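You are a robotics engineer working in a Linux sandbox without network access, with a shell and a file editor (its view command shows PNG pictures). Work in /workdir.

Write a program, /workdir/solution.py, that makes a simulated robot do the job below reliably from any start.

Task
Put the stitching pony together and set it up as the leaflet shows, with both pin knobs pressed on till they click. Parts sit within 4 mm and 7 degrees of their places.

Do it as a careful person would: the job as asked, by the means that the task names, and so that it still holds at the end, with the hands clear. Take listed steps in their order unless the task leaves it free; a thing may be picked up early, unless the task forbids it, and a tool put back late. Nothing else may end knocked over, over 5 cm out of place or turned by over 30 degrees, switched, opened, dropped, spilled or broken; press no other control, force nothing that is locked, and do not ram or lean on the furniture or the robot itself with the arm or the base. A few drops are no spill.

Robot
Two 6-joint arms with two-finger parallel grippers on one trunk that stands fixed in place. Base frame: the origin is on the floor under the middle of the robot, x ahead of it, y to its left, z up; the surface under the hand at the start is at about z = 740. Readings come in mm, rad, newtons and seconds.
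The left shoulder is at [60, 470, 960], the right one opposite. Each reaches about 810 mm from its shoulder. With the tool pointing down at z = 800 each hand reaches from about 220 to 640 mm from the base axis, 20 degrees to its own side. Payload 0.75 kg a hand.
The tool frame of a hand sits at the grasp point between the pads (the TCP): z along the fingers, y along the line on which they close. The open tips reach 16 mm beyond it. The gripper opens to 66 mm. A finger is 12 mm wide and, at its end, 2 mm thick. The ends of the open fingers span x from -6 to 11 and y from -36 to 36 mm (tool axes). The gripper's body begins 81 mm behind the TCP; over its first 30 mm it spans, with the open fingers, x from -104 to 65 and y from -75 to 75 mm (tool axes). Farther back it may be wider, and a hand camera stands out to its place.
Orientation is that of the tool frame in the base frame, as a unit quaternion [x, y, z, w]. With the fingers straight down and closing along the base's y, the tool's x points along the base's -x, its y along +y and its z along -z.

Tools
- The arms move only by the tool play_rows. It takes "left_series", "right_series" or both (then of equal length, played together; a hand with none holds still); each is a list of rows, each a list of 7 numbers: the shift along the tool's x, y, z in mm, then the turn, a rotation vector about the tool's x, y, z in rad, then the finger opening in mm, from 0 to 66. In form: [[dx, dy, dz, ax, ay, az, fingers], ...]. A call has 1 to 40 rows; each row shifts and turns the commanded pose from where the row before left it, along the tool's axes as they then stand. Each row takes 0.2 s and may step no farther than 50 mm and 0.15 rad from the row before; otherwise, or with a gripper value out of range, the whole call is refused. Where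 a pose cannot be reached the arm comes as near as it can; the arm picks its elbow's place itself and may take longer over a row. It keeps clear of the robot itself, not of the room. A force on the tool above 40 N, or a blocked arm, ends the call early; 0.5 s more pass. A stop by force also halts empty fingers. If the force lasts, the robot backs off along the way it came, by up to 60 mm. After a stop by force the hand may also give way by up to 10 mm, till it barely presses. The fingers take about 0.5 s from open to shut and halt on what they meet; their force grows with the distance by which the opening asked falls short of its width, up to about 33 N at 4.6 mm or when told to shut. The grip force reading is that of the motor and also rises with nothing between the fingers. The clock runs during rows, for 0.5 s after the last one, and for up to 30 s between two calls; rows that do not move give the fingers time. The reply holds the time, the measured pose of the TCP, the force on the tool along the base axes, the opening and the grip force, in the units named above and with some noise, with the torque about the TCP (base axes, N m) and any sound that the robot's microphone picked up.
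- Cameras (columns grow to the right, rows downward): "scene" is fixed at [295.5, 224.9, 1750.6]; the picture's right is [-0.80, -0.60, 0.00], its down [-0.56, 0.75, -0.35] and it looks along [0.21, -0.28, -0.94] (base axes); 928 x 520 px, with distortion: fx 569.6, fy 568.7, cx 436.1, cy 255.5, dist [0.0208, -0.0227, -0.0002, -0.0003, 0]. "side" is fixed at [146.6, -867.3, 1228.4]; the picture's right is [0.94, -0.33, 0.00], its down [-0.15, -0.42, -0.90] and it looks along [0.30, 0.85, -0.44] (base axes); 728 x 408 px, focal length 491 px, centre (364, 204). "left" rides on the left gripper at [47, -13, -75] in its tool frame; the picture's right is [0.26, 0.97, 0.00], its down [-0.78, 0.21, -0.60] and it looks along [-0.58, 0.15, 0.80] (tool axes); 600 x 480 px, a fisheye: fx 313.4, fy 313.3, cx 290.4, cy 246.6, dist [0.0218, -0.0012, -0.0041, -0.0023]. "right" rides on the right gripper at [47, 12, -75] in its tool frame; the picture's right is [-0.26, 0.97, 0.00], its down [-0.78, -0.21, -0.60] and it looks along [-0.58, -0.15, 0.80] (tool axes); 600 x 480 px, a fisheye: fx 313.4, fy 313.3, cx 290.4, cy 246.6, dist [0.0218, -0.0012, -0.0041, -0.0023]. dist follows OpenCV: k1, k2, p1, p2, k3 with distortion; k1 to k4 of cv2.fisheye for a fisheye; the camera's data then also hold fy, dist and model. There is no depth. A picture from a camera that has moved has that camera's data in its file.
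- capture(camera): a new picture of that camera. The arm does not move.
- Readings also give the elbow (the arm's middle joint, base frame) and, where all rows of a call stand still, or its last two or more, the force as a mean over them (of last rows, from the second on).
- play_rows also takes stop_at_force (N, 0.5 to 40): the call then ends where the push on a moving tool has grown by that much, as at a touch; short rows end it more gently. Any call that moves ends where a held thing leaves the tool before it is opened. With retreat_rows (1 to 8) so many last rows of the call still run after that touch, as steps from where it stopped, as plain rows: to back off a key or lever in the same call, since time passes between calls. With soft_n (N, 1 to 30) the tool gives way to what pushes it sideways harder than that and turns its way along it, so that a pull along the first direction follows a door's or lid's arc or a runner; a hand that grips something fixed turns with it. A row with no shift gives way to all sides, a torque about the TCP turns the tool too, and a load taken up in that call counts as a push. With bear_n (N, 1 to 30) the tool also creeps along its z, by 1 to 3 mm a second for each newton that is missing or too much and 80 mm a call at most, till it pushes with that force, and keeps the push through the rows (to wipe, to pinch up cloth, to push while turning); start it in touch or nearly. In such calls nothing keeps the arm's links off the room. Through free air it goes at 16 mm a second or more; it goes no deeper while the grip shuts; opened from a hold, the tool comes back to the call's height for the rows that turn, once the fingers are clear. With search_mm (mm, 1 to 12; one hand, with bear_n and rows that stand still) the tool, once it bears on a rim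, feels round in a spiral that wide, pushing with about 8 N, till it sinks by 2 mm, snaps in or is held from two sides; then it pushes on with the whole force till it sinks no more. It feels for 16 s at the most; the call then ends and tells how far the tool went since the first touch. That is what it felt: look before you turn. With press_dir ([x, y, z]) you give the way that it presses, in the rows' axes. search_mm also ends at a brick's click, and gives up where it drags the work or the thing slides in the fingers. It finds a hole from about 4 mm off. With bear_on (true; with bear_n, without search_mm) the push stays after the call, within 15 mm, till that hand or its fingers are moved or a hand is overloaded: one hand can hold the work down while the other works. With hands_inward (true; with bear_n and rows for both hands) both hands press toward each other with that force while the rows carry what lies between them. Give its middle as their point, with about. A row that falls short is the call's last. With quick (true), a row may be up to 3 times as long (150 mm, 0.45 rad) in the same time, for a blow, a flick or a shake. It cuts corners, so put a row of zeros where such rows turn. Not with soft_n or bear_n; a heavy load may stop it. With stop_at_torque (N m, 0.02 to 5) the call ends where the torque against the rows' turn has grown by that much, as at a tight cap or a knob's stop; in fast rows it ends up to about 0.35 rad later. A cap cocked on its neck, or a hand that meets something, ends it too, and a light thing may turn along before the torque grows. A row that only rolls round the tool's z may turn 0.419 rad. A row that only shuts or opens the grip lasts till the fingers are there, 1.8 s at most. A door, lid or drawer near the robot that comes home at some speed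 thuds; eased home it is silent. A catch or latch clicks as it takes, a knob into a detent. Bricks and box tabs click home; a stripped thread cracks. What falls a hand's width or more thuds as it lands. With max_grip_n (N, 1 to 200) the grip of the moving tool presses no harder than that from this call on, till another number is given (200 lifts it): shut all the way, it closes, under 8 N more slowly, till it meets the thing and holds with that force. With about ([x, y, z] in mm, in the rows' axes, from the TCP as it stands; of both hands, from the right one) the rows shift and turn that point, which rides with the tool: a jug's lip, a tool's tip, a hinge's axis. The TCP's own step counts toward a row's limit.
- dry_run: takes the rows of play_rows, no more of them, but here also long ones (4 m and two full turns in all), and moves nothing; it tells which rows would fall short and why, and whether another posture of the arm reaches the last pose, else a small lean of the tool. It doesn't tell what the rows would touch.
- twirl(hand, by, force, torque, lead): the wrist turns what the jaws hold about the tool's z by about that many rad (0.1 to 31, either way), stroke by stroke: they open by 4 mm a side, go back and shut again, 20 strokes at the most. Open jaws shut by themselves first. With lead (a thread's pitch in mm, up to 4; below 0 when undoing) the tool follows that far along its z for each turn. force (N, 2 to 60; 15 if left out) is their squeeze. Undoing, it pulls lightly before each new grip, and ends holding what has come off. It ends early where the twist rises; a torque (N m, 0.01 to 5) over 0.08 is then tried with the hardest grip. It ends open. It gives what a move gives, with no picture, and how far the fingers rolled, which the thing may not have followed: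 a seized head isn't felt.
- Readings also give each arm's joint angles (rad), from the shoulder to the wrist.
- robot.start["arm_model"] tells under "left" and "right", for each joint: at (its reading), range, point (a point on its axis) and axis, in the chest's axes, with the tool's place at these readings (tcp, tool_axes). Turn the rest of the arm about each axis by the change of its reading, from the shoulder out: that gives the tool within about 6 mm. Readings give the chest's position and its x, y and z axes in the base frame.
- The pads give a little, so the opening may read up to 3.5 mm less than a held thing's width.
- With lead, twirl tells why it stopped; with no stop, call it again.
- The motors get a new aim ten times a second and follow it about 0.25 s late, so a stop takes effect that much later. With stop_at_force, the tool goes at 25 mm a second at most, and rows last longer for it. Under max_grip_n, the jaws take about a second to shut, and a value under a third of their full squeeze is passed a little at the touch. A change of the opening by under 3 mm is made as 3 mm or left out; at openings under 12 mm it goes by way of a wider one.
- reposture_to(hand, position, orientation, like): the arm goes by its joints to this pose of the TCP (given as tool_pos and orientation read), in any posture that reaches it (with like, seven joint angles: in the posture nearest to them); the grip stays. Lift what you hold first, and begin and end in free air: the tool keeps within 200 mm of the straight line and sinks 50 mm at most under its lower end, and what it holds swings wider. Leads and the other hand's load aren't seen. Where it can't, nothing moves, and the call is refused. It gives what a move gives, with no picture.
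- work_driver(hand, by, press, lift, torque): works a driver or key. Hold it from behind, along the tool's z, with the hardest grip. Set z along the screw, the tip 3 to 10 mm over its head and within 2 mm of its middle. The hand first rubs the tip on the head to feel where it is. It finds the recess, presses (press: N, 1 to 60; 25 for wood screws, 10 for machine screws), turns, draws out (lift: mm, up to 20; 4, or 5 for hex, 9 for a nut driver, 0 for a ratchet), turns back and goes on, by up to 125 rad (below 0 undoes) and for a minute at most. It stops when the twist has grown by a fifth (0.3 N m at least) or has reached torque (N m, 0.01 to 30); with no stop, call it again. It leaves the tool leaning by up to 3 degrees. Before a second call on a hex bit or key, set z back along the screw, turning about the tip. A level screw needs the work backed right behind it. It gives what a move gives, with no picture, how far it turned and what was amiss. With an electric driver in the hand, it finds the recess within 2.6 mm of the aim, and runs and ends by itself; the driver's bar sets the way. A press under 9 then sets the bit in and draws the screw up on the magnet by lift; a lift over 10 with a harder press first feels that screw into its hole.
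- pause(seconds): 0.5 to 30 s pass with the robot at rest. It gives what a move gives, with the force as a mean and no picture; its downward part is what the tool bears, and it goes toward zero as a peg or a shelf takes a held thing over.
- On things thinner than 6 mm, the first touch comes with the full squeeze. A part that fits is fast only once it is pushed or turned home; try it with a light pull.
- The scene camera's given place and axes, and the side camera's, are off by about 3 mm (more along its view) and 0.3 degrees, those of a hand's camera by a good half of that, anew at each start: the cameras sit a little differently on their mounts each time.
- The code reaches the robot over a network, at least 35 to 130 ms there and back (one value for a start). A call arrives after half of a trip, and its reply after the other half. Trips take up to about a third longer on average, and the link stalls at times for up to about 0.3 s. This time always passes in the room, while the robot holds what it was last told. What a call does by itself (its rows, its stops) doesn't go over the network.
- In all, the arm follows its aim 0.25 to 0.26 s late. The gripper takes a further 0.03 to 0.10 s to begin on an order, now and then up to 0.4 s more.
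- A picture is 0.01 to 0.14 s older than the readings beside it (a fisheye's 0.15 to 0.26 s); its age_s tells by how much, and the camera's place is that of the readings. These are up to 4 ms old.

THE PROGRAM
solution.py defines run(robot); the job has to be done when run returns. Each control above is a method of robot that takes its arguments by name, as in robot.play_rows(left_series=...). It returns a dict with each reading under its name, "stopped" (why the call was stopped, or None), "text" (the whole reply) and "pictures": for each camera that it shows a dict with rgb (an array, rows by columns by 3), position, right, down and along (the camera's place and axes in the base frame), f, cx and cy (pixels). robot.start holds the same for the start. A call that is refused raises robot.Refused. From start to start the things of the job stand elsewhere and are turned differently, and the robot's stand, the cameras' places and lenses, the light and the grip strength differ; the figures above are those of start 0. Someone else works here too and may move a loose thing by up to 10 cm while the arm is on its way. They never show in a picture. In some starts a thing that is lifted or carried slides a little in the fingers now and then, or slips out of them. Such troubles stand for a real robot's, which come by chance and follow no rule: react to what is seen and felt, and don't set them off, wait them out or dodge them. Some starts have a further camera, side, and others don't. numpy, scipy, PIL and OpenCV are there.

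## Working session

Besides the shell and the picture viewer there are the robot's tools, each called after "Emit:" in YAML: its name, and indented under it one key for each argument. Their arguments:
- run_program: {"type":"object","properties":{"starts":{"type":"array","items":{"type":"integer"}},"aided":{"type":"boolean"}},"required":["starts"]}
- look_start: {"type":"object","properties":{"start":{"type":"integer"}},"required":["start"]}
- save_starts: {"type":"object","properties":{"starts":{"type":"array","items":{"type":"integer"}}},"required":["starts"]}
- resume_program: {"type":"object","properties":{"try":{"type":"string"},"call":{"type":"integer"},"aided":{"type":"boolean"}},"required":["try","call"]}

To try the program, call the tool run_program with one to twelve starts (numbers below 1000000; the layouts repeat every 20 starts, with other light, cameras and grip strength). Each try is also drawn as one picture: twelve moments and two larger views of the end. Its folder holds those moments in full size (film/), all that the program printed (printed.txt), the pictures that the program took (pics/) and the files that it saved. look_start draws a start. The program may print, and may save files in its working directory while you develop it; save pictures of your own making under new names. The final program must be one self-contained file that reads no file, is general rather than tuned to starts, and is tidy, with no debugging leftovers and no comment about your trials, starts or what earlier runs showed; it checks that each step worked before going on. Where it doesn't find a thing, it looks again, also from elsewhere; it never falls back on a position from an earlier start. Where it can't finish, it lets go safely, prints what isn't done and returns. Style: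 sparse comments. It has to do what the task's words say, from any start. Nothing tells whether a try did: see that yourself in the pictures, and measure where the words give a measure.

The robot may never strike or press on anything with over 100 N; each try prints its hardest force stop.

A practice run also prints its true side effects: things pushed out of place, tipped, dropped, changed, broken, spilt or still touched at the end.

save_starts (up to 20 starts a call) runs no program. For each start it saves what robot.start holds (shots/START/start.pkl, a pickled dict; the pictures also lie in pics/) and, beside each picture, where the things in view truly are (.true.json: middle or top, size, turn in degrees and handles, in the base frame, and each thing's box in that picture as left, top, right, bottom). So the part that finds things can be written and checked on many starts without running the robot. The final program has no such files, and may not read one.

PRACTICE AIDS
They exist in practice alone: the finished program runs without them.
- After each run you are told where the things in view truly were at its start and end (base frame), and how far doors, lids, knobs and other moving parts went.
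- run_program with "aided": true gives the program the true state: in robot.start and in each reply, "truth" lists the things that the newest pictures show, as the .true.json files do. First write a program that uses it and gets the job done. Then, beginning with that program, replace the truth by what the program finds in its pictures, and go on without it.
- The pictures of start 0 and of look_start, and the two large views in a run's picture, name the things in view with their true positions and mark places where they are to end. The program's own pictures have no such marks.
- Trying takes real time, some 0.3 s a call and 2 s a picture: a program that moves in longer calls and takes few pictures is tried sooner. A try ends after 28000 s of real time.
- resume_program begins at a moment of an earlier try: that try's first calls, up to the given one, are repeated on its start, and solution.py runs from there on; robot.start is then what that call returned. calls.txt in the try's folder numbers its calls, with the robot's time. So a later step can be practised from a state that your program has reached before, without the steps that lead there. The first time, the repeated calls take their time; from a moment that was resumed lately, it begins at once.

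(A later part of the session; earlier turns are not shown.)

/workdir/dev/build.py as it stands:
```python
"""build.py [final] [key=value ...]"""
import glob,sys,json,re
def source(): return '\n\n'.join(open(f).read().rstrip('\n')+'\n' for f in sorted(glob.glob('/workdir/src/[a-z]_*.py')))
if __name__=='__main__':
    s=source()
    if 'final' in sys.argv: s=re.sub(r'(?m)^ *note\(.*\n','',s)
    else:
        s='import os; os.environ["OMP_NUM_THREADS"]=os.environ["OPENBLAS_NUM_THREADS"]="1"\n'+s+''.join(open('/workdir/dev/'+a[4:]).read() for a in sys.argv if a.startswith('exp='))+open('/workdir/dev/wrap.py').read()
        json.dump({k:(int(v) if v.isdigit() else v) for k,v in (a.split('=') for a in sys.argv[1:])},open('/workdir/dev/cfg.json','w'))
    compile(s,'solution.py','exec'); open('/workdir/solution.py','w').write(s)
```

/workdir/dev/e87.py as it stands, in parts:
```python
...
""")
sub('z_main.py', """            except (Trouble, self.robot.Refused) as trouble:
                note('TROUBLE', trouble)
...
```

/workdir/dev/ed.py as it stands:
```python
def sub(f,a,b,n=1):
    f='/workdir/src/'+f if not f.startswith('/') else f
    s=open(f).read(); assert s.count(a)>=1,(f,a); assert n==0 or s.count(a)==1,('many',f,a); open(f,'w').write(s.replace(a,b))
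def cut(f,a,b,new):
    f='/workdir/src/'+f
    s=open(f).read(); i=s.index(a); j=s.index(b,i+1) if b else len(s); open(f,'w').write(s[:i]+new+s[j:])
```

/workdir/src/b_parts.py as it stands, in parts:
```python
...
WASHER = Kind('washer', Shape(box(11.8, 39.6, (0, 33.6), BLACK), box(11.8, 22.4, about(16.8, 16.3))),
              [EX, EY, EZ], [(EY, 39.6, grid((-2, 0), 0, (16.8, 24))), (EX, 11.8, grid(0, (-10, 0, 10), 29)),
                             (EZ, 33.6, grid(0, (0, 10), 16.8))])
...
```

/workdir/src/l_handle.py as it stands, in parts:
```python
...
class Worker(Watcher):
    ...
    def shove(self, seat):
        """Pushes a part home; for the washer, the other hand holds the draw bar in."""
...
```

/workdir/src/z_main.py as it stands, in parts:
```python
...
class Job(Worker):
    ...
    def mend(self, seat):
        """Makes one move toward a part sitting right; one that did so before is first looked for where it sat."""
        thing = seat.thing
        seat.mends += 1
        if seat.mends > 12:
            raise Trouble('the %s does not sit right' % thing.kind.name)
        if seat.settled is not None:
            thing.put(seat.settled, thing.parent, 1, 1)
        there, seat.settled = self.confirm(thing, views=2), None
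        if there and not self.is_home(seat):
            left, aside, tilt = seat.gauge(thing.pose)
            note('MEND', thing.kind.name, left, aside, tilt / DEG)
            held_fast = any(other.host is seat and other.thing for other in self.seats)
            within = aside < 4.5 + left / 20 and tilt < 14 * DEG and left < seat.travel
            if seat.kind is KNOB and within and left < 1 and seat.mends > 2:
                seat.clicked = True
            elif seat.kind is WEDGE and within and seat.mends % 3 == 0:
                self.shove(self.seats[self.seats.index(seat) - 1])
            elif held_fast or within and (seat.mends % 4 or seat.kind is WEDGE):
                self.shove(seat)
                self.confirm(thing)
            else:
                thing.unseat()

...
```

```bash
cd /workdir; cat src/i_plan.py src/j_route.py
```

```text
# ---------------------------------------------------------------- planning

HOP = 4.
BACK_OFF = 40.
NUDGE_OPENING = 8.


def inverses(Ts):
    R = Ts[..., :3, :3].swapaxes(-1, -2)
    return poses(-(R @ Ts[..., :3, 3:])[..., 0], R)


def gaps(a, Ts, b, T, limit):
    """The distance, up to a limit, of shape a at each of many poses from shape b at T."""
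    X = inv(T) @ Ts
    pairs, near, out = ((a, b, X), (b, a, inverses(X))), True, np.full(len(X), float(limit))
    for one, other, Y in pairs:
        apart = np.abs(Y[:, :3, :3] @ one.middle + Y[:, :3, 3] - other.middle)
        near = near & (apart < (np.abs(Y[:, :3, :3]) @ (one.hi - one.lo) + other.hi - other.lo) / 2 + limit).all(1)
    near = np.flatnonzero(near)
    for one, other, Y in pairs if len(near) else ():
        P = one.skin @ Y[near, :3, :3].transpose(0, 2, 1) + Y[near, None, :3, 3]
        i, j = np.nonzero(((P > other.lo - limit) & (P < other.hi + limit)).all(-1))
        np.minimum.at(out, near[i], other.distance(P[i, j]))
    return out


def heights(shape, Ts):
    return (Ts[..., 2, :3] @ shape.hull.T).min(-1) + Ts[..., 2, 3] - TABLE


def finger_poses(tools, opening):
    unturned = np.broadcast_to(np.eye(3), np.shape(opening) + (3, 3))
    return [(FINGERS[side], tools @ poses(np.multiply.outer(opening, EY * side / 2), unturned)) for side in (1, -1)]


class Room:
    """What an arm and its load have to keep clear of."""

    def __init__(self, scene, without=(), extra=(), filled=()):
        self.extra = list(extra)
        self.bodies = scene.bodies(without) + self.extra + [(seat.kind.shape, seat.place()) for seat in filled]
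        self.clutter = np.vstack([scene.clutter + EZ * z for z in (3, 14)])

    def gap(self, shape, Ts, limit, more=()):
        out = np.minimum(heights(shape, Ts), limit)
        for body, T in self.bodies + list(more):
            out = np.minimum(out, gaps(shape, Ts, body, T, limit))
        for k in np.flatnonzero(heights(shape, Ts) < 18 + limit) if len(self.clutter) else ():
            near = self.clutter[norm(self.clutter - apply(Ts[k], shape.middle)) < shape.radius + limit]
            if len(near):
                out[k] = min(out[k], shape.distance(apply(inv(Ts[k]), near)).min())
        return out

    def arm_gap(self, limb, q, opening, limit):
        """Clearance at each posture; the fingers may come closer to things than the rest."""
        upper, fore, tools = (limb.shoulder.T @ T for T in links(q + limb.joints.zeros))
        fixed = [(PLATFORM, pose())]
        return np.min([self.gap(shape, Ts, limit, fixed) for shape, Ts in finger_poses(tools, opening)] + [
            self.gap(PALM, tools, limit + 3, fixed) - 3, self.gap(FORE_LINK, fore, limit + 10, fixed) - 10] + [
            gaps(UPPER_LINK, upper, shape, T, limit + 10) - 10 for shape, T in self.extra] + [trunk_gap(limb.origin, q)], 0)


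class Grasps:
    """Ways to pinch a thing: tool poses in its frame, their widths and drawbacks, and the clearance that they need."""

    def __init__(self, T, width, cost, margin=-1.5):
        self.T, self.width, self.cost, self.margin = np.array(T), np.array(width), np.array(cost), margin


@functools.cache
def all_grasps(kind, frail=False):
    """The sound grasps of a kind, or those by the very tips that just serve to fetch it from afar."""
    rows, spots = [], grid((-1, 3, 7), 0, (13, 16, 19)) if frail else grid(3, 0, (3, 12))
    for axis, width, middles in kind.pinches:
        for y, a, spot in itertools.product((axis, -axis), np.arange(48) * np.pi / 24, spots):
            z = rot(axis * a) @ np.roll(axis, 1)
            R = np.c_[np.cross(y, z), y, z]
            rows += [(pose(middle - R @ spot, R), width) for middle in middles]
    G, width, shape = np.array([row[0] for row in rows]), np.array([row[1] for row in rows]), kind.shape
    pad = grid((-1, 3, 7), (-1, 1), (-4, 2, 7, 11, 15))[None].repeat(len(G), 0)
    pad[:, :, 1] *= width[:, None] / 2 - (1.2 if frail else 2.2)
    pad = pad @ G[:, :3, :3].transpose(0, 2, 1) + G[:, None, :3, 3]
    cover = (shape.distance(pad.reshape(-1, 3)) < 0).reshape(len(G), -1).mean(1)
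    keep = (cover > (.12 if frail else .3)) & (gaps(PALM, G, shape, pose(), 8) > 6)
    for back in (0, 15, 30):
        for finger_shape, Ts in finger_poses(G @ pose(-EZ * back), width + 3):
            keep[keep] = gaps(finger_shape, Ts[keep], shape, pose(), 1) > 0
    lever = norm(G[:, :3, :3] @ [3, 0, 7] + G[:, :3, 3] - shape.centre)
    cost = (2.5 + 6 * frail) * (1 - cover) ** 2 + (lever / 70) ** 2
    return Grasps(G[keep], width[keep], cost[keep], .5 if frail else 1.5)


def strain(q, least=.02):
    """The cost of postures near the limits, the stretched elbow and the straight wrist."""
    room = slack(q)
    cost = (np.maximum(.8 - q[..., 2], 0) * 3) ** 2 + (np.maximum(.55 - q[..., 4], 0) * 4) ** 2 + np.maximum(.2 - room, 0) * 4
    return np.where(room > least, cost, np.inf)


class Station:
    """A pose of a thing, with the cost there of each hand, symmetry and grasp."""

    def __init__(self, scene, kind, T, room, way=EZ * 30, spare=7., charge=0., seat=None, short=0., grasps=None):
        self.scene, self.kind, self.T, self.room, self.way, self.spare = scene, kind, T, room, way, spare
        self.charge, self.seat, self.short, self.grasps = charge, seat, short, grasps or all_grasps(kind)
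        self.margin, self.least = self.grasps.margin, .005 + self.grasps.margin / 100
        self.opening = np.minimum(self.grasps.width + 2 * spare, OPEN)
        tools = (T @ kind.alike)[:, None] @ self.grasps.T
        self.cost = np.full((2,) + tools.shape[:2], np.inf, np.float32)
        self.checked = np.zeros(self.cost.shape, bool)
        low = np.min([heights(shape, Ts) for shape, Ts in finger_poses(tools, self.opening)], 0)
        able = (low > self.margin) & (heights(PALM, tools) > self.margin + 3) & (tools[..., 2, 2] < .32 - self.least)
        for h, limb in enumerate(scene.limbs.values()):
            near = able & (norm(tools[..., :3, 3] - HAND_LENGTH * tools[..., :3, 2] - limb.origin) < 615)
            cost = np.max([strain(limb.posture(Ts), self.least) for Ts in self.stops(tools[near])[:3]], 0)
            self.cost[h][near] = cost + .25 * (1 + tools[near][:, 2, 2])

    def stops(self, tools):
        return [tools, tools @ pose(-EZ * BACK_OFF), pose(self.way) @ tools, pose(self.way / 2) @ tools]

    def poised(self, extra, limb, grip, width):
        """The tool pose that holds the thing at the start of its way in, and a little off what stands beside it."""
        aside = np.r_[[np.zeros(3)], 7 * spin(2, np.arange(8) * np.pi / 4)[:, :, 0] @ turn_onto(EZ, self.way).T]
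        Ts = poses(self.T[:3, 3] + self.way + extra * unit(self.way) + aside, np.tile(self.T[:3, :3], (9, 1, 1)))
        Q = limb.posture(Ts @ inv(grip))
        gap = np.minimum(self.room.gap(self.kind.shape, Ts, 7), self.room.arm_gap(limb, Q, width, 7))
        return Ts[np.argmax(gap - norm(aside) / 7 - 20 * (slack(Q) < 0))] @ inv(grip)

    def twin(self, h, g):
        """The symmetry of the thing that suits a hand and grasp best."""
        return self.kind.alike[self.cost[h, :, g].argmin()]

    def held_as(self, grasp, width, hand):
        """This station for one grasp that a hand already has; None if it can't be served so."""
        own = Station(self.scene, self.kind, self.T, self.room, self.way, self.spare, self.charge, self.seat, self.short,
                      Grasps([grasp], [width], [0.]))
        own.cost[1 - HANDS.index(hand)] = np.inf
        return own if own.best() else None

    def best(self):
        """The cheapest hand and grasp that is free of collisions, or None."""
        while np.isfinite(self.cost).any():
            h, _, g = np.unravel_index((self.cost + self.grasps.cost).argmin(), self.cost.shape)
            if not self.check(h, g, self.grasps.cost):
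                return h, g
        return None

    def price(self):
        best = self.best()
        return self.cost[best[0], :, best[1]].min() + self.grasps.cost[best[1]] if best else np.inf

    def check(self, h, g, rest):
        """Tests for collisions the most promising untested entries, if this one is among them."""
        if self.checked[h, self.cost[h, :, g].argmin(), g]:
            return False
        total = np.where(self.checked[h], np.inf, self.cost[h] + rest)
        total[self.cost[h, :, g].argmin(), g] = -1
        best = np.argsort(total, axis=None)[:30]
        s, g = np.unravel_index(best[np.isfinite(total.ravel()[best])], total.shape)
        limb, gap = self.scene.limbs[HANDS[h]], np.full(len(s), 8.)
        for k, Ts in enumerate(self.stops(self.T @ self.kind.alike[s] @ self.grasps.T[g])):
            i = np.flatnonzero(gap > self.margin)
            opening = (self.opening if k < 2 else self.grasps.width)[g[i]]
            if len(i):
                gap[i] = np.minimum(gap[i], self.room.arm_gap(limb, limb.posture(Ts[i]), opening, 8))
        self.cost[h, s, g] += np.where(gap > self.margin, (8 - gap) ** 2 / 14, np.inf)
        self.checked[h, s, g] = True
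        return True


class Hop:
    """One hand takes a thing from one station to another."""

    def __init__(self, start, end, h, g, cost):
        self.start, self.end, self.hand, self.cost = start, end, HANDS[h], cost
        self.grasp, self.width, self.opening = start.twin(h, g) @ start.grasps.T[g], start.grasps.width[g], start.opening[g]


def chain(start, goals, relays=(), most=3, ceiling=np.inf, direct=True):
    """The cheapest series of hops from the start to one of the goals, set down at relays in between."""
    stations = [start, *goals, *relays]
    C = np.array([s.cost.min(1).ravel() for s in stations])
    own = np.tile(start.grasps.cost, 2).astype(np.float32) + HOP
    charge = np.float32([s.charge for s in stations])
    final = np.where([s in goals for s in stations], charge, np.inf).astype(np.float32)
    for _ in range(400):
        U, V = [final], []
        for level in range(most):
            if level == most - 1 and not direct:
                U[-1][np.isfinite(final)] = np.inf
            V.append((C + U[-1][:, None]).min(0) + own)
            U.append(np.minimum(final, np.r_[np.inf, ((C + V[-1]).min(1) + charge)[1:]].astype(np.float32)))
        cost = (C[0] + V[-1]).min() + start.charge
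        if not cost < ceiling:
            return None
        hops, s, sure = [], 0, True
        for level in reversed(range(most)):
            k = (C[s] + V[level]).argmin()
            t = (C[:, k] + U[level]).argmin()
            h, g = divmod(k, len(own) // 2)
            for i, rest in ((s, V[level]), (t, C[s] + own)):
                if stations[i].check(h, g, rest.reshape(2, -1)[h]):
                    C[i], sure = stations[i].cost.min(1).ravel(), False
            hops.append(Hop(stations[s], stations[t], h, g, cost))
            s = t
            if stations[t] in goals:
                break
        if sure:
            return hops
    return None


def free_places(scene, kind, room, rests):
    """Poses on free parts of the table in which a thing can be set down, each with a charge for its risks."""
    cell = 4.
    free = np.uint8(scene.inset(grid(np.arange(0, 1000, cell), np.arange(-800, 800, cell), 0)) > 20).reshape(250, 400)
    for shape, T in room.bodies:
        cv2.fillConvexPoly(free, cv2.convexHull(np.int32(apply(T, shape.hull)[:, 1::-1] / cell + (200, 0))), 0)
    free[tuple(np.int32(scene.unsafe[:, :2] / cell + (0, 200)).T)] = 0
    space = cv2.distanceTransform(cv2.erode(free, np.ones((2, 2), np.uint8)), cv2.DIST_L2, 5) * cell
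    wobble = np.array([min((.3 / tipping(kind.shape, T)) ** 2, 20) for T in rests])
    k = RNG.choice(len(rests), 5000, p=1 / (1 + wobble) / (1 / (1 + wobble)).sum())
    Ts = poses(RNG.uniform((250, -520, TABLE), (640, 520, TABLE), (len(k), 3)), spin(2, RNG.uniform(0, 7, len(k)))) @ rests[k]
    P = np.int32((kind.shape.skin[::3] @ Ts[:, :3, :3].transpose(0, 2, 1) + Ts[:, None, :3, 3])[..., :2] / cell) + (0, 200)
    clear = space[P[..., 0], P[..., 1]].min(1)
    fit = np.flatnonzero(clear > RNG.uniform(10, 35, len(k)))
    fit = fit[np.argsort(np.abs(Ts[fit, 1, 3]) / 500 + RNG.uniform(0, 1, len(fit)))]
    return Ts[fit], wobble[k[fit]] + 12 / clear[fit] + 20 / scene.inset(Ts[fit, :3, 3])


def relay_stations(start, room):
    """Places to set a thing down on its way; a round one stands upright there, or lies if it is upside down now."""
    scene, kind, grasps = start.scene, start.kind, start.grasps
    inverted = (start.T @ kind.alike)[:, 2, 2].max() < -.9
    rests = [T for T in kind.rests if not kind.turned or T[2, 2] > .99 or inverted and T[2, 2] > -.5]
    Ts, charges = free_places(scene, kind, room, np.array(rests))
    count = int(np.clip(4e5 / len(kind.alike) / len(grasps.T), 40, 260))
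    return [Station(scene, kind, T, room, charge=charge, grasps=grasps) for T, charge in zip(Ts[:count], charges)]


def rack_stations(scene, kind, room):
    beside = [(shape, T) for shape, T in room.bodies if shape is not RACK.shape]
    return [seat_station(scene, seat, room, charge=3 + abs(seat.T[0, 3]) / 50) for seat in rack_seats(scene.rack)
            if seat.kind is kind and scene.rack.found
            and all(gaps(kind.shape, seat.place()[None], *body, 12)[0] > 10 for body in beside)]


def seat_station(scene, seat, room, short=0., charge=0.):
    way = seat.outward * (seat.travel + 10 - short)
    return Station(scene, seat.kind, seat.place(short), room, way, 3., charge, seat, short)


def tipping(shape, T):
    """The tilt at which a thing at rest falls over."""
    foot, centre = apply(T, shape.hull), apply(T, shape.centre)
    foot = cv2.convexHull(np.float32(foot[foot[:, 2] < foot[:, 2].min() + .05, :2]))
    return max(np.arctan2(cv2.pointPolygonTest(foot, (float(centre[0]), float(centre[1])), True), centre[2]), .01)
# ---------------------------------------------------------------- ways, viewpoints and touches

def retreats(limb, q):
    """Postures near q with the hand drawn back or raised, the nearest first."""
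    T = limb.tool_at(q)
    inward = unit((limb.origin - T[:3, 3]) * [1, 1, 0])
    return [limb.posture(shifted(T, EZ * up + inward * pull - T[:3, 2] * back)) for up, pull, back in (
        (0, 0, 45), (50, 0, 0), (30, 0, 80), (120, 0, 0), (110, 80, 0), (200, 60, 0), (230, 160, 0))]


def way_out(clearance, limb, q):
    """Postures from q on along the straight way that soonest gives a hemmed-in hand some room."""
    if clearance(q[None], 9)[0] > 8:
        return q[None]
    T, steps = limb.tool_at(q), np.arange(0, 80, 8.)
    ways = np.r_[[-T[:3, 2]], unit(np.delete(grid((-1, 0, 1), (-1, 0, 1), (-1, 0, 1)), 13, 0))]
    Q = limb.posture(poses(T[:3, 3] + ways[:, None] * steps[:, None], np.tile(T[:3, :3], (27, len(steps), 1, 1))))
    gap = np.full(Q.shape[:2], -np.inf)
    gap[:, 0] = clearance(q[None], 13)[0]
    for k in range(1, len(steps)):
        going = (gap[:, k - 1] > gap[0, 0] - 1) & (gap[:, k - 1] < 12) & (slack(Q[:, k]) > min(slack(q), 0) - .01)
        going &= np.abs(Q[:, k] - Q[:, k - 1]).max(1) < .3
        if going.any():
            gap[going, k] = clearance(Q[going, k], 13)
    way, last = np.unravel_index(np.argmax(gap - np.cumsum((1 - gap / 13) ** 2 + .2, 1)), gap.shape)
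    return Q[way, :last + 1]


def route(clearance, limb, a, b, margin):
    """The corners of a way from posture a to posture b that keeps a margin of clearance, or as much as its ends have."""
    def marks(Q):
        cross = np.c_[100 * np.array([EY, -EY, EX, -EX]), np.ones(4)]
        return (limb.tool_at(Q)[:, :3] @ cross.T).reshape(len(Q), -1) / 2

    def clear(u, v):
        Q = np.linspace(u, v, int(norm(np.diff(marks(np.linspace(u, v, 9)), axis=0)).sum() / 14) + 3)[1:-1]
        gone = norm(marks(Q)[:, None] - marks(ends))
        need = np.minimum((spare + .2 * np.maximum(gone - 2 * (24 - margin), np.minimum(gone, 5))).min(1), margin)
        return all((clearance(Q[k::3], margin) >= need[k::3] - 1e-6).all() for k in range(min(3, len(Q))))

    ends = np.array([a, b])
    spare = clearance(ends, margin) - 2
    if clear(a, b):
        return [b]
    raised = np.array(retreats(limb, a) + retreats(limb, b) + [PARK[limb.hand]])
    pairs = raised[RNG.integers(len(raised), size=(2, 40))]
    mixed = pairs[0] + (pairs[1] - pairs[0]) * RNG.uniform(size=(40, 6)) + RNG.normal(size=(40, 6)) * .1
    nodes = np.vstack([raised, mixed])
    nodes = nodes[slack(nodes) > 0]
    nodes = np.vstack([ends, nodes[clearance(nodes, margin) >= np.minimum(spare.min() + 4, margin) - 1e-6]])
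    length, tested = norm((nodes[:, None] - nodes) * [3, 3, 2, 1, 1, .7]) + .25, set()
    for _ in range(120):
        before = dijkstra(length, indices=0, return_predecessors=True)[1]
        if before[1] < 0:
            break
        path = [1]
        while path[0]:
            path.insert(0, before[path[0]])
        for i, j in zip(path, path[1:]):
            if (i, j) not in tested and not clear(nodes[i], nodes[j]):
                length[i, j] = length[j, i] = 0
                break
            tested.add((i, j))
        else:
            return list(nodes[path[1:]])
    return None


def vantages(room, limb, watched, blockers, across=None, near=None, far=1.):
    """Postures, best first, from which a hand's camera sees the watched points, if it can at right angles to across."""
    target = watched.mean(0)
    spots = grid(np.array([170, 230, 310]) * far, np.arange(24) * np.pi / 12, np.array([12, 25, 40, 60]) * DEG)
    ways = (spin(2, spots[:, 1]) @ spin(1, -spots[:, 2]))[:, :, 0]
    eyes = target + ways * spots[:, :1]
    Q = limb.posture(limb.gazes(target, eyes, np.arange(12) * np.pi / 6))
    cost = .5 * strain(Q) + .15 * norm(Q - (limb.joints.q if near is None else near)) + (spots[:, :1] / 250) ** 2
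    cost += 0 if across is None else 4 * (ways @ across)[:, None] ** 2
    for k in np.flatnonzero(np.isfinite(cost).any(1)):
        cost[k] += 6 * (cast(blockers, eyes[k], unit(watched - eyes[k]))[0] < norm(watched - eyes[k])).mean()
    order = np.argsort(cost, axis=None)[:np.isfinite(cost).sum()]
    for first in range(0, len(order), 40):
        some = Q.reshape(-1, 6)[order[first:first + 40]]
        yield from some[room.arm_gap(limb, some, OPEN, 30) > 28]


def efforts(room, limb, Ts, shifts, opening, cost, count):
    """Adds to the cost of tool poses that of moving through the shifts; only so many of the best are kept."""
    Q = np.array([limb.posture(poses(Ts[:, :3, 3] + shift, Ts[:, :3, :3])) for shift in shifts])
    cost = cost + strain(Q, -.005).max(0) + 2 * norm(Q[0] - Q[-1])
    best = np.argsort(cost)[:min(np.isfinite(cost).sum(), count)]
    gap = np.zeros(len(Ts))
    if len(best):
        gap[best] = np.min([room.arm_gap(limb, q[best], opening, 8) for q in Q], 0)
    return np.where(gap > 1, cost + (8 - gap) ** 2 / 14, np.inf)


def hand_gap(thing, Ts, opening):
    return np.min([gaps(shape, Us, thing.shape, thing.pose, 8) for shape, Us in finger_poses(Ts, opening) + [(PALM, Ts)]], 0)


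def random_turns(count):
    return Rotation.from_quat(RNG.normal(size=(count, 4))).as_matrix()


def touches(thing, room, limb, spot, way, opening, travel):
    """The best tool pose, and its cost, in which the fingertips press on a spot of a thing and can follow it."""
    R = random_turns(12000)
    R = R[(R[:, :, 2] @ way > .15) & (R[:, 2, 2] < .1)][:2500]
    if opening:
        y = unit(np.cross(way, np.cross(R[:, :, 1], way)))
        x = unit(np.cross(y, R[:, :, 2]))
        R = np.stack([x, y, np.cross(x, y)], -1)
    for aside, a, b in itertools.product((np.eye(3) - np.outer(way, way)) * 2.8, (1, -1), (1, -1)):
        R = R[thing.shape.distance(apply(inv(thing.pose), spot + a * aside + b * R[:, :, 1] * opening / 2 + 3 * way)) < 0]
    if not len(R):
        return None, np.inf
    Ts = poses(spot - (R @ tip_corner(way @ R)[:, :, None])[..., 0], R)
    cost = efforts(room, limb, Ts, np.outer([-16, 0, travel], way), opening, 1.5 * (1 - R[:, :, 2] @ way) ** 2, 150)
    able = np.flatnonzero(np.isfinite(cost))
    gap = hand_gap(thing, pose(-5 * way) @ Ts[able], opening)
    cost[able] += np.where(gap > 1.7, np.maximum(4 - gap, 0) ** 2 / 2, np.inf)
    return Ts[cost.argmin()], cost.min()


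def tip_corner(way):
    """The point of the fingertips that leads in a direction given in the tool's axes."""
    return TIP + EX * 5.15 * np.clip(10 * way[..., :1], -1, 1)


def nudges(thing, room, limb, count=4000):
    """Ways to move a thing over the table with the fingers at its side: tool poses, shifts, costs, and its end poses."""
    shape, T = thing.shape, thing.pose
    spots, ways = apply(T, shape.face), -shape.face_normal @ T[:3, :3].T * [1, 1, 0]
    spots[:, 2] = np.maximum(spots[:, 2] - 8, TABLE + 4)
    fit = norm(ways) > .8
    for aside in (-6, 6):
        fit &= shape.distance(apply(inv(T), spots + 5 * ways + aside * np.cross(EZ, ways) + EZ * 6)) < 0
    k = RNG.choice(np.flatnonzero(fit), count) if fit.any() else np.zeros(0, int)
    spots, noise = spots[k], RNG.normal(size=(3, len(k), 3))
    ways = unit(ways[k] + noise[0] * [.25, .25, 0])
    z = unit(noise[1] * .4 + unit(thing.middle - limb.origin) - EZ)
    y = unit(np.cross(z, ways * RNG.choice([1, -1], (len(k), 1))) + noise[2] * .2)
    x = unit(np.cross(y, z))
    R = np.stack([x, np.cross(z, x), z], -1)
    Ts = poses(spots - R @ TIP, R)
    fit = np.flatnonzero((z[:, 2] < -.4) & (slack(limb.posture(poses(Ts[:, :3, 3] - 12 * ways, R))) > 0))[:900]
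    Ts, spots, ways = Ts[fit], spots[fit], ways[fit]
    shifts = ways * RNG.uniform(20, 75, (len(fit), 1))
    hook, close = np.zeros(len(Ts)), np.arange(len(Ts))
    for _ in range(7):
        close = close[hand_gap(thing, Ts[close], NUDGE_OPENING) < 0]
        Ts[close, :3, 3] -= 4 * ways[close]
        hook[close] += 4
    cost = np.where(hook < 26, (hook / 18) ** 2, np.inf)
    ends, middle = np.tile(T, (len(Ts), 1, 1)), apply(T, shape.centre)
    lever, gyration = spots - middle, np.mean(norm((apply(T, shape.face) - middle)[:, :2])) ** 2
    for _ in range(5):
        turn = spin(2, np.cross(lever, shifts)[:, 2] / 5 / (gyration + norm(lever[:, :2]) ** 2))
        ends = poses(spots + shifts / 5 - (turn @ spots[:, :, None])[..., 0], turn) @ ends
        spots, lever = spots + shifts / 5, (turn @ lever[:, :, None])[..., 0]
        able = np.flatnonzero(np.isfinite(cost))
        cost[able[~keeps_clear(thing, room, ends[able])]] = np.inf
    cost = efforts(room, limb, Ts, [-7 * ways, 0, shifts / 2, shifts], NUDGE_OPENING, cost, 400)
    return [a[np.isfinite(cost)] for a in (Ts, shifts, cost, ends)]


def keeps_clear(thing, room, Ts):
    """Whether a thing, moved over the table to each of the poses, is clear of the others or no nearer to them than now."""
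    gap = room.gap(thing.shape, pose(EZ * 6) @ np.r_[thing.pose[None], Ts], 5)
    return gap[1:] > gap[0] - 1
```

```bash
cd /workdir/dev; cat > e88.py <<'E'
from ed import *
sub('z_main.py', """            elif held_fast or within and""", """            elif seat.kind is WASHER and seat.key.thing:
                self.shove(seat.key)
            elif held_fast or within and""")
E
PYTHONPATH=. python3 e88.py; python3 build.py calls=2300
```

```text
(no output)
```

Emit:
run_program:
  starts: [130,131,132,133,134,135,136,137]

```text
start 130: the program ran to its end; ended at 2115 s after 1534 calls; force stops 0; side effects: none; picture: runs/049_start130/film.png
truly, at the start (base frame, mm): stitching pony base middle [600.0, 55.0, 761.0], turned 84.0 degrees; spacer block middle [362.0, 341.0, 781.0], turned 69.0 degrees; pony jaw middle [765.0, 346.0, 754.0], turned 65.0 degrees; leather jaw cover middle [599.0, -157.0, 751.0], turned -3.0 degrees; pony jaw middle [543.0, 394.0, 749.0], turned -168.0 degrees; leather jaw cover middle [323.0, -174.0, 751.0], turned 170.0 degrees; draw bar middle [384.0, -183.0, 747.0], turned -88.0 degrees; leather washer middle [472.0, 180.0, 757.0], turned -1.0 degrees; wedge middle [467.0, -244.0, 768.0], turned -51.0 degrees; reel pin middle [372.0, 252.0, 785.0], turned -93.0 degrees; thread reel middle [637.0, -279.0, 764.0], turned -158.0 degrees; reel pin middle [370.0, 206.0, 785.0], turned -93.0 degrees; thread reel middle [456.0, -66.0, 764.0], turned -113.0 degrees; needle case middle [351.0, -59.0, 771.0], turned 120.0 degrees; beeswax block middle [394.0, 15.0, 752.0], turned -36.0 degrees; pin knob middle [500.0, -201.0, 749.0], turned -76.0 degrees
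truly, at the end (base frame, mm): stitching pony base middle [566.0, 54.0, 761.0], turned 85.0 degrees; spacer block middle [566.0, 54.0, 811.0], turned -95.0 degrees; pony jaw middle [565.0, 36.0, 838.0], turned -95.0 degrees; leather jaw cover middle [567.0, 63.0, 913.0], turned -95.0 degrees; pony jaw middle [568.0, 72.0, 838.0], turned 85.0 degrees; leather jaw cover middle [565.0, 45.0, 913.0], turned 85.0 degrees; draw bar middle [567.0, 55.0, 817.0], turned 85.0 degrees; leather washer middle [563.0, 16.0, 817.0], turned 85.0 degrees; wedge middle [562.0, 1.0, 822.0], turned -95.0 degrees; thread reel middle [582.0, -76.0, 788.0], turned -108.0 degrees; thread reel middle [527.0, -71.0, 788.0], turned -49.0 degrees; needle case middle [550.0, 182.0, 780.0], turned 85.0 degrees; beeswax block middle [603.0, 177.0, 769.0], turned -95.0 degrees; pin knob middle [527.0, -71.0, 825.0], turned 7.0 degrees; pin knob middle [582.0, -76.0, 825.0], turned 67.0 degrees; green mailer left front ear middle [351.0, -489.0, 741.0], turned to -0.0 degrees (shut 90.0, open 0.0)
truly, parts that move: green mailer left front ear turns from 90 (shut) to 0 (open) degrees: -0 at the start, -0 to -0 on the way, -0 at the end

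start 131: the program ran to its end; ended at 1942 s after 1369 calls; force stops 0; side effects: none; picture: runs/049_start131/film.png
truly, at the start (base frame, mm): stitching pony base middle [476.0, 23.0, 761.0], turned -85.0 degrees; spacer block middle [328.0, 271.0, 781.0], turned -88.0 degrees; pony jaw middle [581.0, 419.0, 753.0], turned -50.0 degrees; leather jaw cover middle [599.0, -56.0, 751.0], turned -100.0 degrees; pony jaw middle [360.0, 314.0, 749.0], turned 6.0 degrees; leather jaw cover middle [435.0, -197.0, 751.0], turned -35.0 degrees; draw bar middle [345.0, -210.0, 747.0], turned -105.0 degrees; leather washer middle [420.0, -263.0, 757.0], turned -93.0 degrees; wedge middle [279.0, 251.0, 768.0], turned 97.0 degrees; reel pin middle [335.0, 157.0, 785.0], turned -99.0 degrees; thread reel middle [702.0, -263.0, 764.0], turned 121.0 degrees; reel pin middle [327.0, 112.0, 785.0], turned -99.0 degrees; thread reel middle [575.0, -202.0, 764.0], turned -148.0 degrees; needle case middle [306.0, -64.0, 771.0], turned 89.0 degrees; beeswax block middle [601.0, 91.0, 752.0], turned -23.0 degrees; pin knob middle [475.0, -255.0, 749.0], turned -100.0 degrees
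truly, at the end (base frame, mm): stitching pony base middle [477.0, 23.0, 761.0], turned -85.0 degrees; spacer block middle [477.0, 23.0, 811.0], turned -85.0 degrees; pony jaw middle [476.0, 41.0, 838.0], turned 95.0 degrees; leather jaw cover middle [477.0, 32.0, 913.0], turned -85.0 degrees; pony jaw middle [479.0, 5.0, 838.0], turned -85.0 degrees; leather jaw cover middle [478.0, 12.0, 913.0], turned 95.0 degrees; draw bar middle [478.0, 22.0, 817.0], turned -86.0 degrees; leather washer middle [475.0, 62.0, 817.0], turned -85.0 degrees; wedge middle [474.0, 76.0, 822.0], turned 94.0 degrees; thread reel middle [439.0, 149.0, 788.0], turned 110.0 degrees; thread reel middle [495.0, 152.0, 788.0], turned 37.0 degrees; needle case middle [515.0, -100.0, 780.0], turned 67.0 degrees; beeswax block middle [461.0, -105.0, 769.0], turned -85.0 degrees; pin knob middle [439.0, 148.0, 825.0], turned -14.0 degrees; pin knob middle [495.0, 153.0, 825.0], turned -60.0 degrees; green mailer left front ear middle [301.0, -539.0, 741.0], turned to -0.0 degrees (shut 90.0, open 0.0)
truly, parts that move: green mailer left front ear turns from 90 (shut) to 0 (open) degrees: -0 at the start, -0 to -0 on the way, -0 at the end

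start 132: the program ran to its end; ended at 1740 s after 1279 calls; force stops 0; side effects: none; picture: runs/049_start132/film.png
truly, at the start (base frame, mm): stitching pony base middle [469.0, -8.0, 761.0], turned -85.0 degrees; spacer block middle [260.0, 315.0, 755.0], turned 10.0 degrees; pony jaw middle [604.0, 255.0, 824.0], turned -27.0 degrees; leather jaw cover middle [674.0, -282.0, 751.0], turned 151.0 degrees; pony jaw middle [619.0, 114.0, 824.0], turned -2.0 degrees; leather jaw cover middle [575.0, 6.0, 751.0], turned -174.0 degrees; draw bar middle [289.0, -156.0, 747.0], turned -83.0 degrees; leather washer middle [381.0, -263.0, 757.0], turned -134.0 degrees; wedge middle [286.0, 39.0, 768.0], turned -70.0 degrees; reel pin middle [356.0, 155.0, 785.0], turned -92.0 degrees; thread reel middle [527.0, -403.0, 764.0], turned 27.0 degrees; reel pin middle [354.0, 109.0, 785.0], turned -92.0 degrees; thread reel middle [604.0, -112.0, 764.0], turned 177.0 degrees; needle case middle [429.0, -210.0, 771.0], turned 122.0 degrees; beeswax block middle [531.0, -211.0, 752.0], turned -7.0 degrees; pin knob middle [262.0, -36.0, 749.0], turned -109.0 degrees
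truly, at the end (base frame, mm): stitching pony base middle [470.0, -8.0, 761.0], turned -85.0 degrees; spacer block middle [470.0, -8.0, 811.0], turned 95.0 degrees; pony jaw middle [472.0, -26.0, 838.0], turned -85.0 degrees; leather jaw cover middle [471.0, -18.0, 913.0], turned -85.0 degrees; pony jaw middle [469.0, 9.0, 838.0], turned 95.0 degrees; leather jaw cover middle [469.0, 1.0, 913.0], turned 95.0 degrees; draw bar middle [471.0, -9.0, 817.0], turned -85.0 degrees; leather washer middle [468.0, 30.0, 817.0], turned -85.0 degrees; wedge middle [466.0, 45.0, 822.0], turned 97.0 degrees; thread reel middle [430.0, 117.0, 788.0], turned -3.0 degrees; thread reel middle [486.0, 122.0, 788.0], turned 72.0 degrees; needle case middle [509.0, -131.0, 780.0], turned 33.0 degrees; beeswax block middle [455.0, -137.0, 769.0], turned -85.0 degrees; pin knob middle [486.0, 122.0, 825.0], turned -46.0 degrees; pin knob middle [430.0, 117.0, 825.0], turned -79.0 degrees; green mailer left front ear middle [301.0, -539.0, 741.0], turned to -0.0 degrees (shut 90.0, open 0.0)
truly, parts that move: green mailer left front ear turns from 90 (shut) to 0 (open) degrees: -0 at the start, -0 to -0 on the way, -0 at the end

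start 133: the program ran to its end; ended at 1690 s after 1252 calls; force stops 0; side effects: none; picture: runs/049_start133/film.png
truly, at the start (base frame, mm): stitching pony base middle [485.0, 205.0, 761.0], turned -90.0 degrees; spacer block middle [336.0, 433.0, 781.0], turned -141.0 degrees; pony jaw middle [354.0, 531.0, 754.0], turned 36.0 degrees; leather jaw cover middle [609.0, 98.0, 751.0], turned -87.0 degrees; pony jaw middle [680.0, 149.0, 800.0], turned 169.0 degrees; leather jaw cover middle [605.0, -128.0, 751.0], turned 39.0 degrees; draw bar middle [336.0, -31.0, 747.0], turned 44.0 degrees; leather washer middle [594.0, -42.0, 757.0], turned 121.0 degrees; wedge middle [386.0, 304.0, 768.0], turned -81.0 degrees; reel pin middle [309.0, 329.0, 785.0], turned -92.0 degrees; thread reel middle [482.0, -102.0, 764.0], turned -77.0 degrees; reel pin middle [307.0, 283.0, 785.0], turned -92.0 degrees; thread reel middle [592.0, 296.0, 764.0], turned 83.0 degrees; needle case middle [570.0, 150.0, 771.0], turned -10.0 degrees; beeswax block middle [481.0, -39.0, 752.0], turned -60.0 degrees; pin knob middle [550.0, -174.0, 749.0], turned 43.0 degrees
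truly, at the end (base frame, mm): stitching pony base middle [485.0, 205.0, 761.0], turned -90.0 degrees; spacer block middle [485.0, 205.0, 811.0], turned -90.0 degrees; pony jaw middle [485.0, 187.0, 838.0], turned -90.0 degrees; leather jaw cover middle [485.0, 195.0, 913.0], turned 90.0 degrees; pony jaw middle [485.0, 223.0, 838.0], turned 90.0 degrees; leather jaw cover middle [485.0, 214.0, 913.0], turned 90.0 degrees; draw bar middle [485.0, 204.0, 817.0], turned -91.0 degrees; leather washer middle [487.0, 243.0, 817.0], turned 90.0 degrees; wedge middle [486.0, 258.0, 822.0], turned -89.0 degrees; thread reel middle [458.0, 333.0, 788.0], turned -104.0 degrees; thread reel middle [513.0, 334.0, 788.0], turned 159.0 degrees; needle case middle [513.0, 79.0, 780.0], turned 36.0 degrees; beeswax block middle [459.0, 79.0, 769.0], turned -90.0 degrees; pin knob middle [458.0, 333.0, 825.0], turned 89.0 degrees; pin knob middle [513.0, 333.0, 825.0], turned -105.0 degrees; green mailer right front ear middle [301.0, -561.0, 741.0], turned to -0.0 degrees (shut 90.0, open 0.0)
truly, parts that move: green mailer right front ear turns from 90 (shut) to 0 (open) degrees: -0 at the start, -0 to -0 on the way, -0 at the end

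start 134: the program ran to its end; ended at 2083 s after 1381 calls; force stops 0; side effects: none; picture: runs/049_start134/film.png
truly, at the start (base frame, mm): stitching pony base middle [534.0, 66.0, 761.0], turned -91.0 degrees; spacer block middle [390.0, 369.0, 762.0], turned -96.0 degrees; pony jaw middle [447.0, 392.0, 774.0], turned 15.0 degrees; leather jaw cover middle [414.0, -138.0, 751.0], turned 32.0 degrees; pony jaw middle [343.0, 282.0, 754.0], turned 105.0 degrees; leather jaw cover middle [299.0, -151.0, 751.0], turned -154.0 degrees; draw bar middle [353.0, -151.0, 747.0], turned -92.0 degrees; leather washer middle [681.0, -142.0, 757.0], turned 106.0 degrees; wedge middle [500.0, -211.0, 768.0], turned 77.0 degrees; reel pin middle [388.0, 184.0, 785.0], turned -76.0 degrees; thread reel middle [622.0, -298.0, 764.0], turned -172.0 degrees; reel pin middle [399.0, 139.0, 785.0], turned -76.0 degrees; thread reel middle [559.0, -153.0, 764.0], turned -54.0 degrees; needle case middle [317.0, 70.0, 771.0], turned -4.0 degrees; beeswax block middle [424.0, -66.0, 752.0], turned -59.0 degrees; pin knob middle [632.0, 79.0, 749.0], turned -128.0 degrees
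truly, at the end (base frame, mm): stitching pony base middle [539.0, 66.0, 761.0], turned -91.0 degrees; spacer block middle [539.0, 66.0, 811.0], turned 89.0 degrees; pony jaw middle [539.0, 84.0, 838.0], turned 89.0 degrees; leather jaw cover middle [539.0, 76.0, 913.0], turned 89.0 degrees; pony jaw middle [538.0, 48.0, 838.0], turned -91.0 degrees; leather jaw cover middle [538.0, 56.0, 913.0], turned 89.0 degrees; draw bar middle [539.0, 65.0, 817.0], turned -93.0 degrees; leather washer middle [540.0, 104.0, 817.0], turned 89.0 degrees; wedge middle [541.0, 119.0, 823.0], turned -91.0 degrees; reel pin middle [569.0, 194.0, 787.0], turned 77.0 degrees; thread reel middle [512.0, 194.0, 788.0], turned -177.0 degrees; thread reel middle [569.0, 194.0, 788.0], turned -133.0 degrees; needle case middle [317.0, 70.0, 771.0], turned -4.0 degrees; beeswax block middle [424.0, -66.0, 752.0], turned -59.0 degrees; pin knob middle [630.0, 13.0, 749.0], turned -127.0 degrees; pin knob middle [513.0, 194.0, 825.0], turned -126.0 degrees

start 135: the program ran to its end; ended at 1562 s after 1175 calls; force stops 0; side effects: none; picture: runs/049_start135/film.png
truly, at the start (base frame, mm): stitching pony base middle [554.0, -9.0, 761.0], turned 88.0 degrees; spacer block middle [451.0, 86.0, 781.0], turned 168.0 degrees; pony jaw middle [427.0, 231.0, 767.0], turned 180.0 degrees; leather jaw cover middle [519.0, -229.0, 751.0], turned 66.0 degrees; pony jaw middle [468.0, 286.0, 754.0], turned -170.0 degrees; leather jaw cover middle [453.0, -40.0, 751.0], turned 175.0 degrees; draw bar middle [352.0, -312.0, 747.0], turned 70.0 degrees; leather washer middle [311.0, -89.0, 757.0], turned 9.0 degrees; wedge middle [436.0, -314.0, 768.0], turned -94.0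 degrees; reel pin middle [368.0, 115.0, 785.0], turned -84.0 degrees; thread reel middle [377.0, -154.0, 764.0], turned -19.0 degrees; reel pin middle [373.0, 69.0, 785.0], turned -84.0 degrees; thread reel middle [751.0, -304.0, 764.0], turned 157.0 degrees; needle case middle [302.0, 182.0, 771.0], turned -159.0 degrees; beeswax block middle [509.0, -306.0, 752.0], turned -46.0 degrees; pin knob middle [647.0, -156.0, 749.0], turned -9.0 degrees
truly, at the end (base frame, mm): stitching pony base middle [556.0, -11.0, 761.0], turned 87.0 degrees; spacer block middle [556.0, -11.0, 811.0], turned 87.0 degrees; pony jaw middle [557.0, 7.0, 838.0], turned 87.0 degrees; leather jaw cover middle [557.0, -1.0, 913.0], turned 87.0 degrees; pony jaw middle [555.0, -29.0, 838.0], turned -93.0 degrees; leather jaw cover middle [555.0, -20.0, 913.0], turned -93.0 degrees; draw bar middle [556.0, -9.0, 817.0], turned 88.0 degrees; leather washer middle [556.0, -49.0, 817.0], turned 87.0 degrees; wedge middle [555.0, -64.0, 822.0], turned 87.0 degrees; thread reel middle [578.0, -140.0, 788.0], turned 4.0 degrees; thread reel middle [523.0, -137.0, 788.0], turned -167.0 degrees; needle case middle [535.0, 116.0, 780.0], turned 89.0 degrees; beeswax block middle [588.0, 113.0, 769.0], turned -92.0 degrees; pin knob middle [578.0, -140.0, 825.0], turned -64.0 degrees; pin knob middle [523.0, -137.0, 825.0], turned -139.0 degrees; green mailer left front ear middle [351.0, -589.0, 741.0], turned to -0.0 degrees (shut 90.0, open 0.0)
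truly, parts that move: green mailer left front ear turns from 90 (shut) to 0 (open) degrees: -0 at the start, -0 to -0 on the way, -0 at the end

start 136: the program ran to its end; ended at 1915 s after 1448 calls; force stops 0; side effects: none; picture: runs/049_start136/film.png
truly, at the start (base frame, mm): stitching pony base middle [592.0, 54.0, 761.0], turned -91.0 degrees; spacer block middle [359.0, 312.0, 762.0], turned -114.0 degrees; pony jaw middle [318.0, 223.0, 754.0], turned -102.0 degrees; leather jaw cover middle [417.0, -58.0, 751.0], turned -120.0 degrees; pony jaw middle [573.0, 433.0, 749.0], turned -94.0 degrees; leather jaw cover middle [482.0, -225.0, 751.0], turned 101.0 degrees; draw bar middle [335.0, -89.0, 747.0], turned 75.0 degrees; leather washer middle [491.0, -22.0, 757.0], turned 96.0 degrees; wedge middle [498.0, -166.0, 768.0], turned -82.0 degrees; reel pin middle [396.0, 194.0, 785.0], turned -89.0 degrees; thread reel middle [554.0, -189.0, 764.0], turned 90.0 degrees; reel pin middle [396.0, 148.0, 785.0], turned -89.0 degrees; thread reel middle [443.0, -166.0, 764.0], turned -32.0 degrees; needle case middle [496.0, 188.0, 771.0], turned -4.0 degrees; beeswax block middle [333.0, -239.0, 752.0], turned -60.0 degrees; pin knob middle [469.0, 137.0, 749.0], turned -141.0 degrees
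truly, at the end (base frame, mm): stitching pony base middle [593.0, 54.0, 761.0], turned -91.0 degrees; spacer block middle [592.0, 54.0, 811.0], turned 89.0 degrees; pony jaw middle [592.0, 36.0, 838.0], turned -91.0 degrees; leather jaw cover middle [593.0, 44.0, 913.0], turned -91.0 degrees; pony jaw middle [593.0, 72.0, 838.0], turned 89.0 degrees; leather jaw cover middle [593.0, 64.0, 913.0], turned -91.0 degrees; draw bar middle [593.0, 52.0, 817.0], turned -92.0 degrees; leather washer middle [595.0, 92.0, 817.0], turned 89.0 degrees; wedge middle [595.0, 107.0, 822.0], turned -91.0 degrees; thread reel middle [567.0, 183.0, 788.0], turned -10.0 degrees; thread reel middle [623.0, 181.0, 788.0], turned -57.0 degrees; needle case middle [618.0, -73.0, 780.0], turned 52.0 degrees; beeswax block middle [564.0, -72.0, 769.0], turned 89.0 degrees; pin knob middle [567.0, 182.0, 825.0], turned -76.0 degrees; pin knob middle [623.0, 181.0, 825.0], turned 92.0 degrees; green mailer left front ear middle [351.0, -489.0, 741.0], turned to -0.0 degrees (shut 90.0, open 0.0)
truly, parts that move: green mailer left front ear turns from 90 (shut) to 0 (open) degrees: -0 at the start, -0 to -0 on the way, -0 at the end

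start 137: the program ran to its end; ended at 1969 s after 1474 calls; force stops 0; side effects: none; picture: runs/049_start137/film.png
truly, at the start (base frame, mm): stitching pony base middle [601.0, 87.0, 761.0], turned -88.0 degrees; spacer block middle [740.0, 359.0, 781.0], turned 40.0 degrees; pony jaw middle [497.0, 381.0, 754.0], turned 155.0 degrees; leather jaw cover middle [399.0, -243.0, 751.0], turned 7.0 degrees; pony jaw middle [634.0, 380.0, 824.0], turned 95.0 degrees; leather jaw cover middle [760.0, -293.0, 751.0], turned 167.0 degrees; draw bar middle [412.0, -89.0, 747.0], turned -85.0 degrees; leather washer middle [358.0, 87.0, 757.0], turned -117.0 degrees; wedge middle [508.0, -174.0, 768.0], turned 32.0 degrees; reel pin middle [456.0, 215.0, 785.0], turned -77.0 degrees; thread reel middle [490.0, -96.0, 764.0], turned -168.0 degrees; reel pin middle [466.0, 170.0, 785.0], turned -77.0 degrees; thread reel middle [621.0, -237.0, 764.0], turned 145.0 degrees; needle case middle [486.0, -5.0, 771.0], turned -88.0 degrees; beeswax block middle [638.0, -318.0, 752.0], turned -66.0 degrees; pin knob middle [455.0, -267.0, 749.0], turned -173.0 degrees
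truly, at the end (base frame, mm): stitching pony base middle [587.0, 72.0, 761.0], turned -94.0 degrees; spacer block middle [587.0, 72.0, 811.0], turned 86.0 degrees; pony jaw middle [586.0, 54.0, 838.0], turned -94.0 degrees; leather jaw cover middle [588.0, 82.0, 913.0], turned 86.0 degrees; pony jaw middle [589.0, 90.0, 838.0], turned 86.0 degrees; leather jaw cover middle [587.0, 63.0, 913.0], turned 86.0 degrees; draw bar middle [587.0, 71.0, 817.0], turned -95.0 degrees; leather washer middle [591.0, 111.0, 817.0], turned -94.0 degrees; wedge middle [591.0, 126.0, 822.0], turned -94.0 degrees; thread reel middle [569.0, 202.0, 788.0], turned -99.0 degrees; thread reel middle [625.0, 197.0, 788.0], turned 128.0 degrees; needle case middle [605.0, -55.0, 780.0], turned -75.0 degrees; beeswax block middle [552.0, -51.0, 769.0], turned -94.0 degrees; pin knob middle [569.0, 202.0, 825.0], turned -19.0 degrees; pin knob middle [625.0, 198.0, 825.0], turned 176.0 degrees; green mailer left front ear middle [401.0, -489.0, 741.0], turned to -0.0 degrees (shut 90.0, open 0.0)
truly, parts that move: green mailer front wall turns from 90 (shut) to 0 (open) degrees: 0 at the start, 0 to 0 on the way, 0 at the end; green mailer left front ear turns from 90 (shut) to 0 (open) degrees: -0 at the start, -0 to -0 on the way, -0 at the end
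```

```bash
cd /workdir; for r in runs/049*; do echo "== $r $(tail -1 $r/log.txt)"; grep -E "TROUBLE|MEND|MISSING|FOUND|FLIPPED|SHUFFLE|NUDGE |PRINT|SEATED .* False|CRASH" $r/log.txt | cut -c1-150; done
```

```text
== runs/049_start130 1534/449 == end cpu 224.94 t 2114.80
64/26 NUDGE jaw left [766.7 347.4 753.9] [0.1 63.8 0.0] [0.5 -0.3 -0.8] 768.12 -0.88 3 [787.8 378.9 753.9] 26.30
77/31 NUDGE jaw left [786.2 368.6 753.7] [-30.1 43.9 -0.0] [0.7 -0.1 -0.7] 767.89 -2.78 0 [783.2 387.7 753.7] 27.57
673/205 MEND draw bar 0.55 0.56 6.35
705/216 FOUND draw bar True 0.77 [568.5 57.1 816.9] [0.0 -0.0 1.0]
781/236 MEND draw bar 53.31 0.27 1.98
1534/449 PRINT The stitching pony is set up.
== runs/049_start131 1369/416 == end cpu 167.30 t 1942.30
636/194 FOUND wedge True 0.87 [280.2 250.9 767.8] [-0.0 0.0 1.0]
717/215 MEND wedge 3.52 0.55 3.16
755/224 MISSING gold reel (0.29 nan)
1369/416 PRINT The stitching pony is set up.
== runs/049_start132 1279/381 == end cpu 156.81 t 1739.70
1279/381 PRINT The stitching pony is set up.
== runs/049_start133 1252/379 == end cpu 159.97 t 1689.50
68/27 MISSING blue reel (0.29 nan)
489/159 MEND draw bar 71.32 1.21 2.56
1252/379 PRINT The stitching pony is set up.
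== runs/049_start134 1381/423 == end cpu 219.07 t 2083.30
86/36 FOUND knob True 0.91 [631.7 16.2 749.0] [-0.0 -0.0 1.0]
1232/364 TROUBLE no way to place the knob
1248/371 FOUND knob True 0.92 [631.7 16.4 749.0] [0.0 -0.0 1.0]
1252/372 TROUBLE no way to place the knob
1268/379 FOUND knob True 0.90 [631.7 16.1 749.0] [-0.0 0.0 1.0]
1272/380 TROUBLE no way to place the knob
1288/387 FOUND knob True 0.92 [631.7 16.7 749.0] [-0.0 0.0 1.0]
1292/388 TROUBLE no way to place the knob
1308/395 FOUND knob True 0.77 [631.6 16.4 749.5] [-0.4 -0.2 0.9]
1314/397 TROUBLE no way to place the knob
1330/404 FOUND knob True 0.89 [631.8 16.2 749.4] [0.1 -0.0 1.0]
1336/406 TROUBLE no way to place the knob
1352/413 FOUND knob True 0.89 [631.7 16.0 749.0] [0.0 0.0 1.0]
1356/414 TROUBLE no way to place the knob
1372/421 FOUND knob True 0.79 [631.5 16.1 749.0] [-0.3 -0.3 0.9]
1378/423 TROUBLE no way to place the knob
1378/423 PRINT Giving up: no way to place the knob
1381/423 PRINT Not done: knob, needle case, beeswax
== runs/049_start135 1175/345 == end cpu 121.33 t 1562.20
656/188 MISSING washer (0.29 nan)
1175/345 PRINT The stitching pony is set up.
== runs/049_start136 1448/433 == end cpu 161.94 t 1914.70
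277/90 FOUND cover True 0.93 [382.4 -107.7 751.3] [0.0 -0.0 1.0]
592/185 MEND draw bar 43.18 0.68 1.49
1448/433 PRINT The stitching pony is set up.
== runs/049_start137 1474/445 == end cpu 191.28 t 1969.30
136/47   SHUFFLE cover False
656/201 MEND draw bar 20.95 0.74 1.27
1474/445 PRINT The stitching pony is set up.
```

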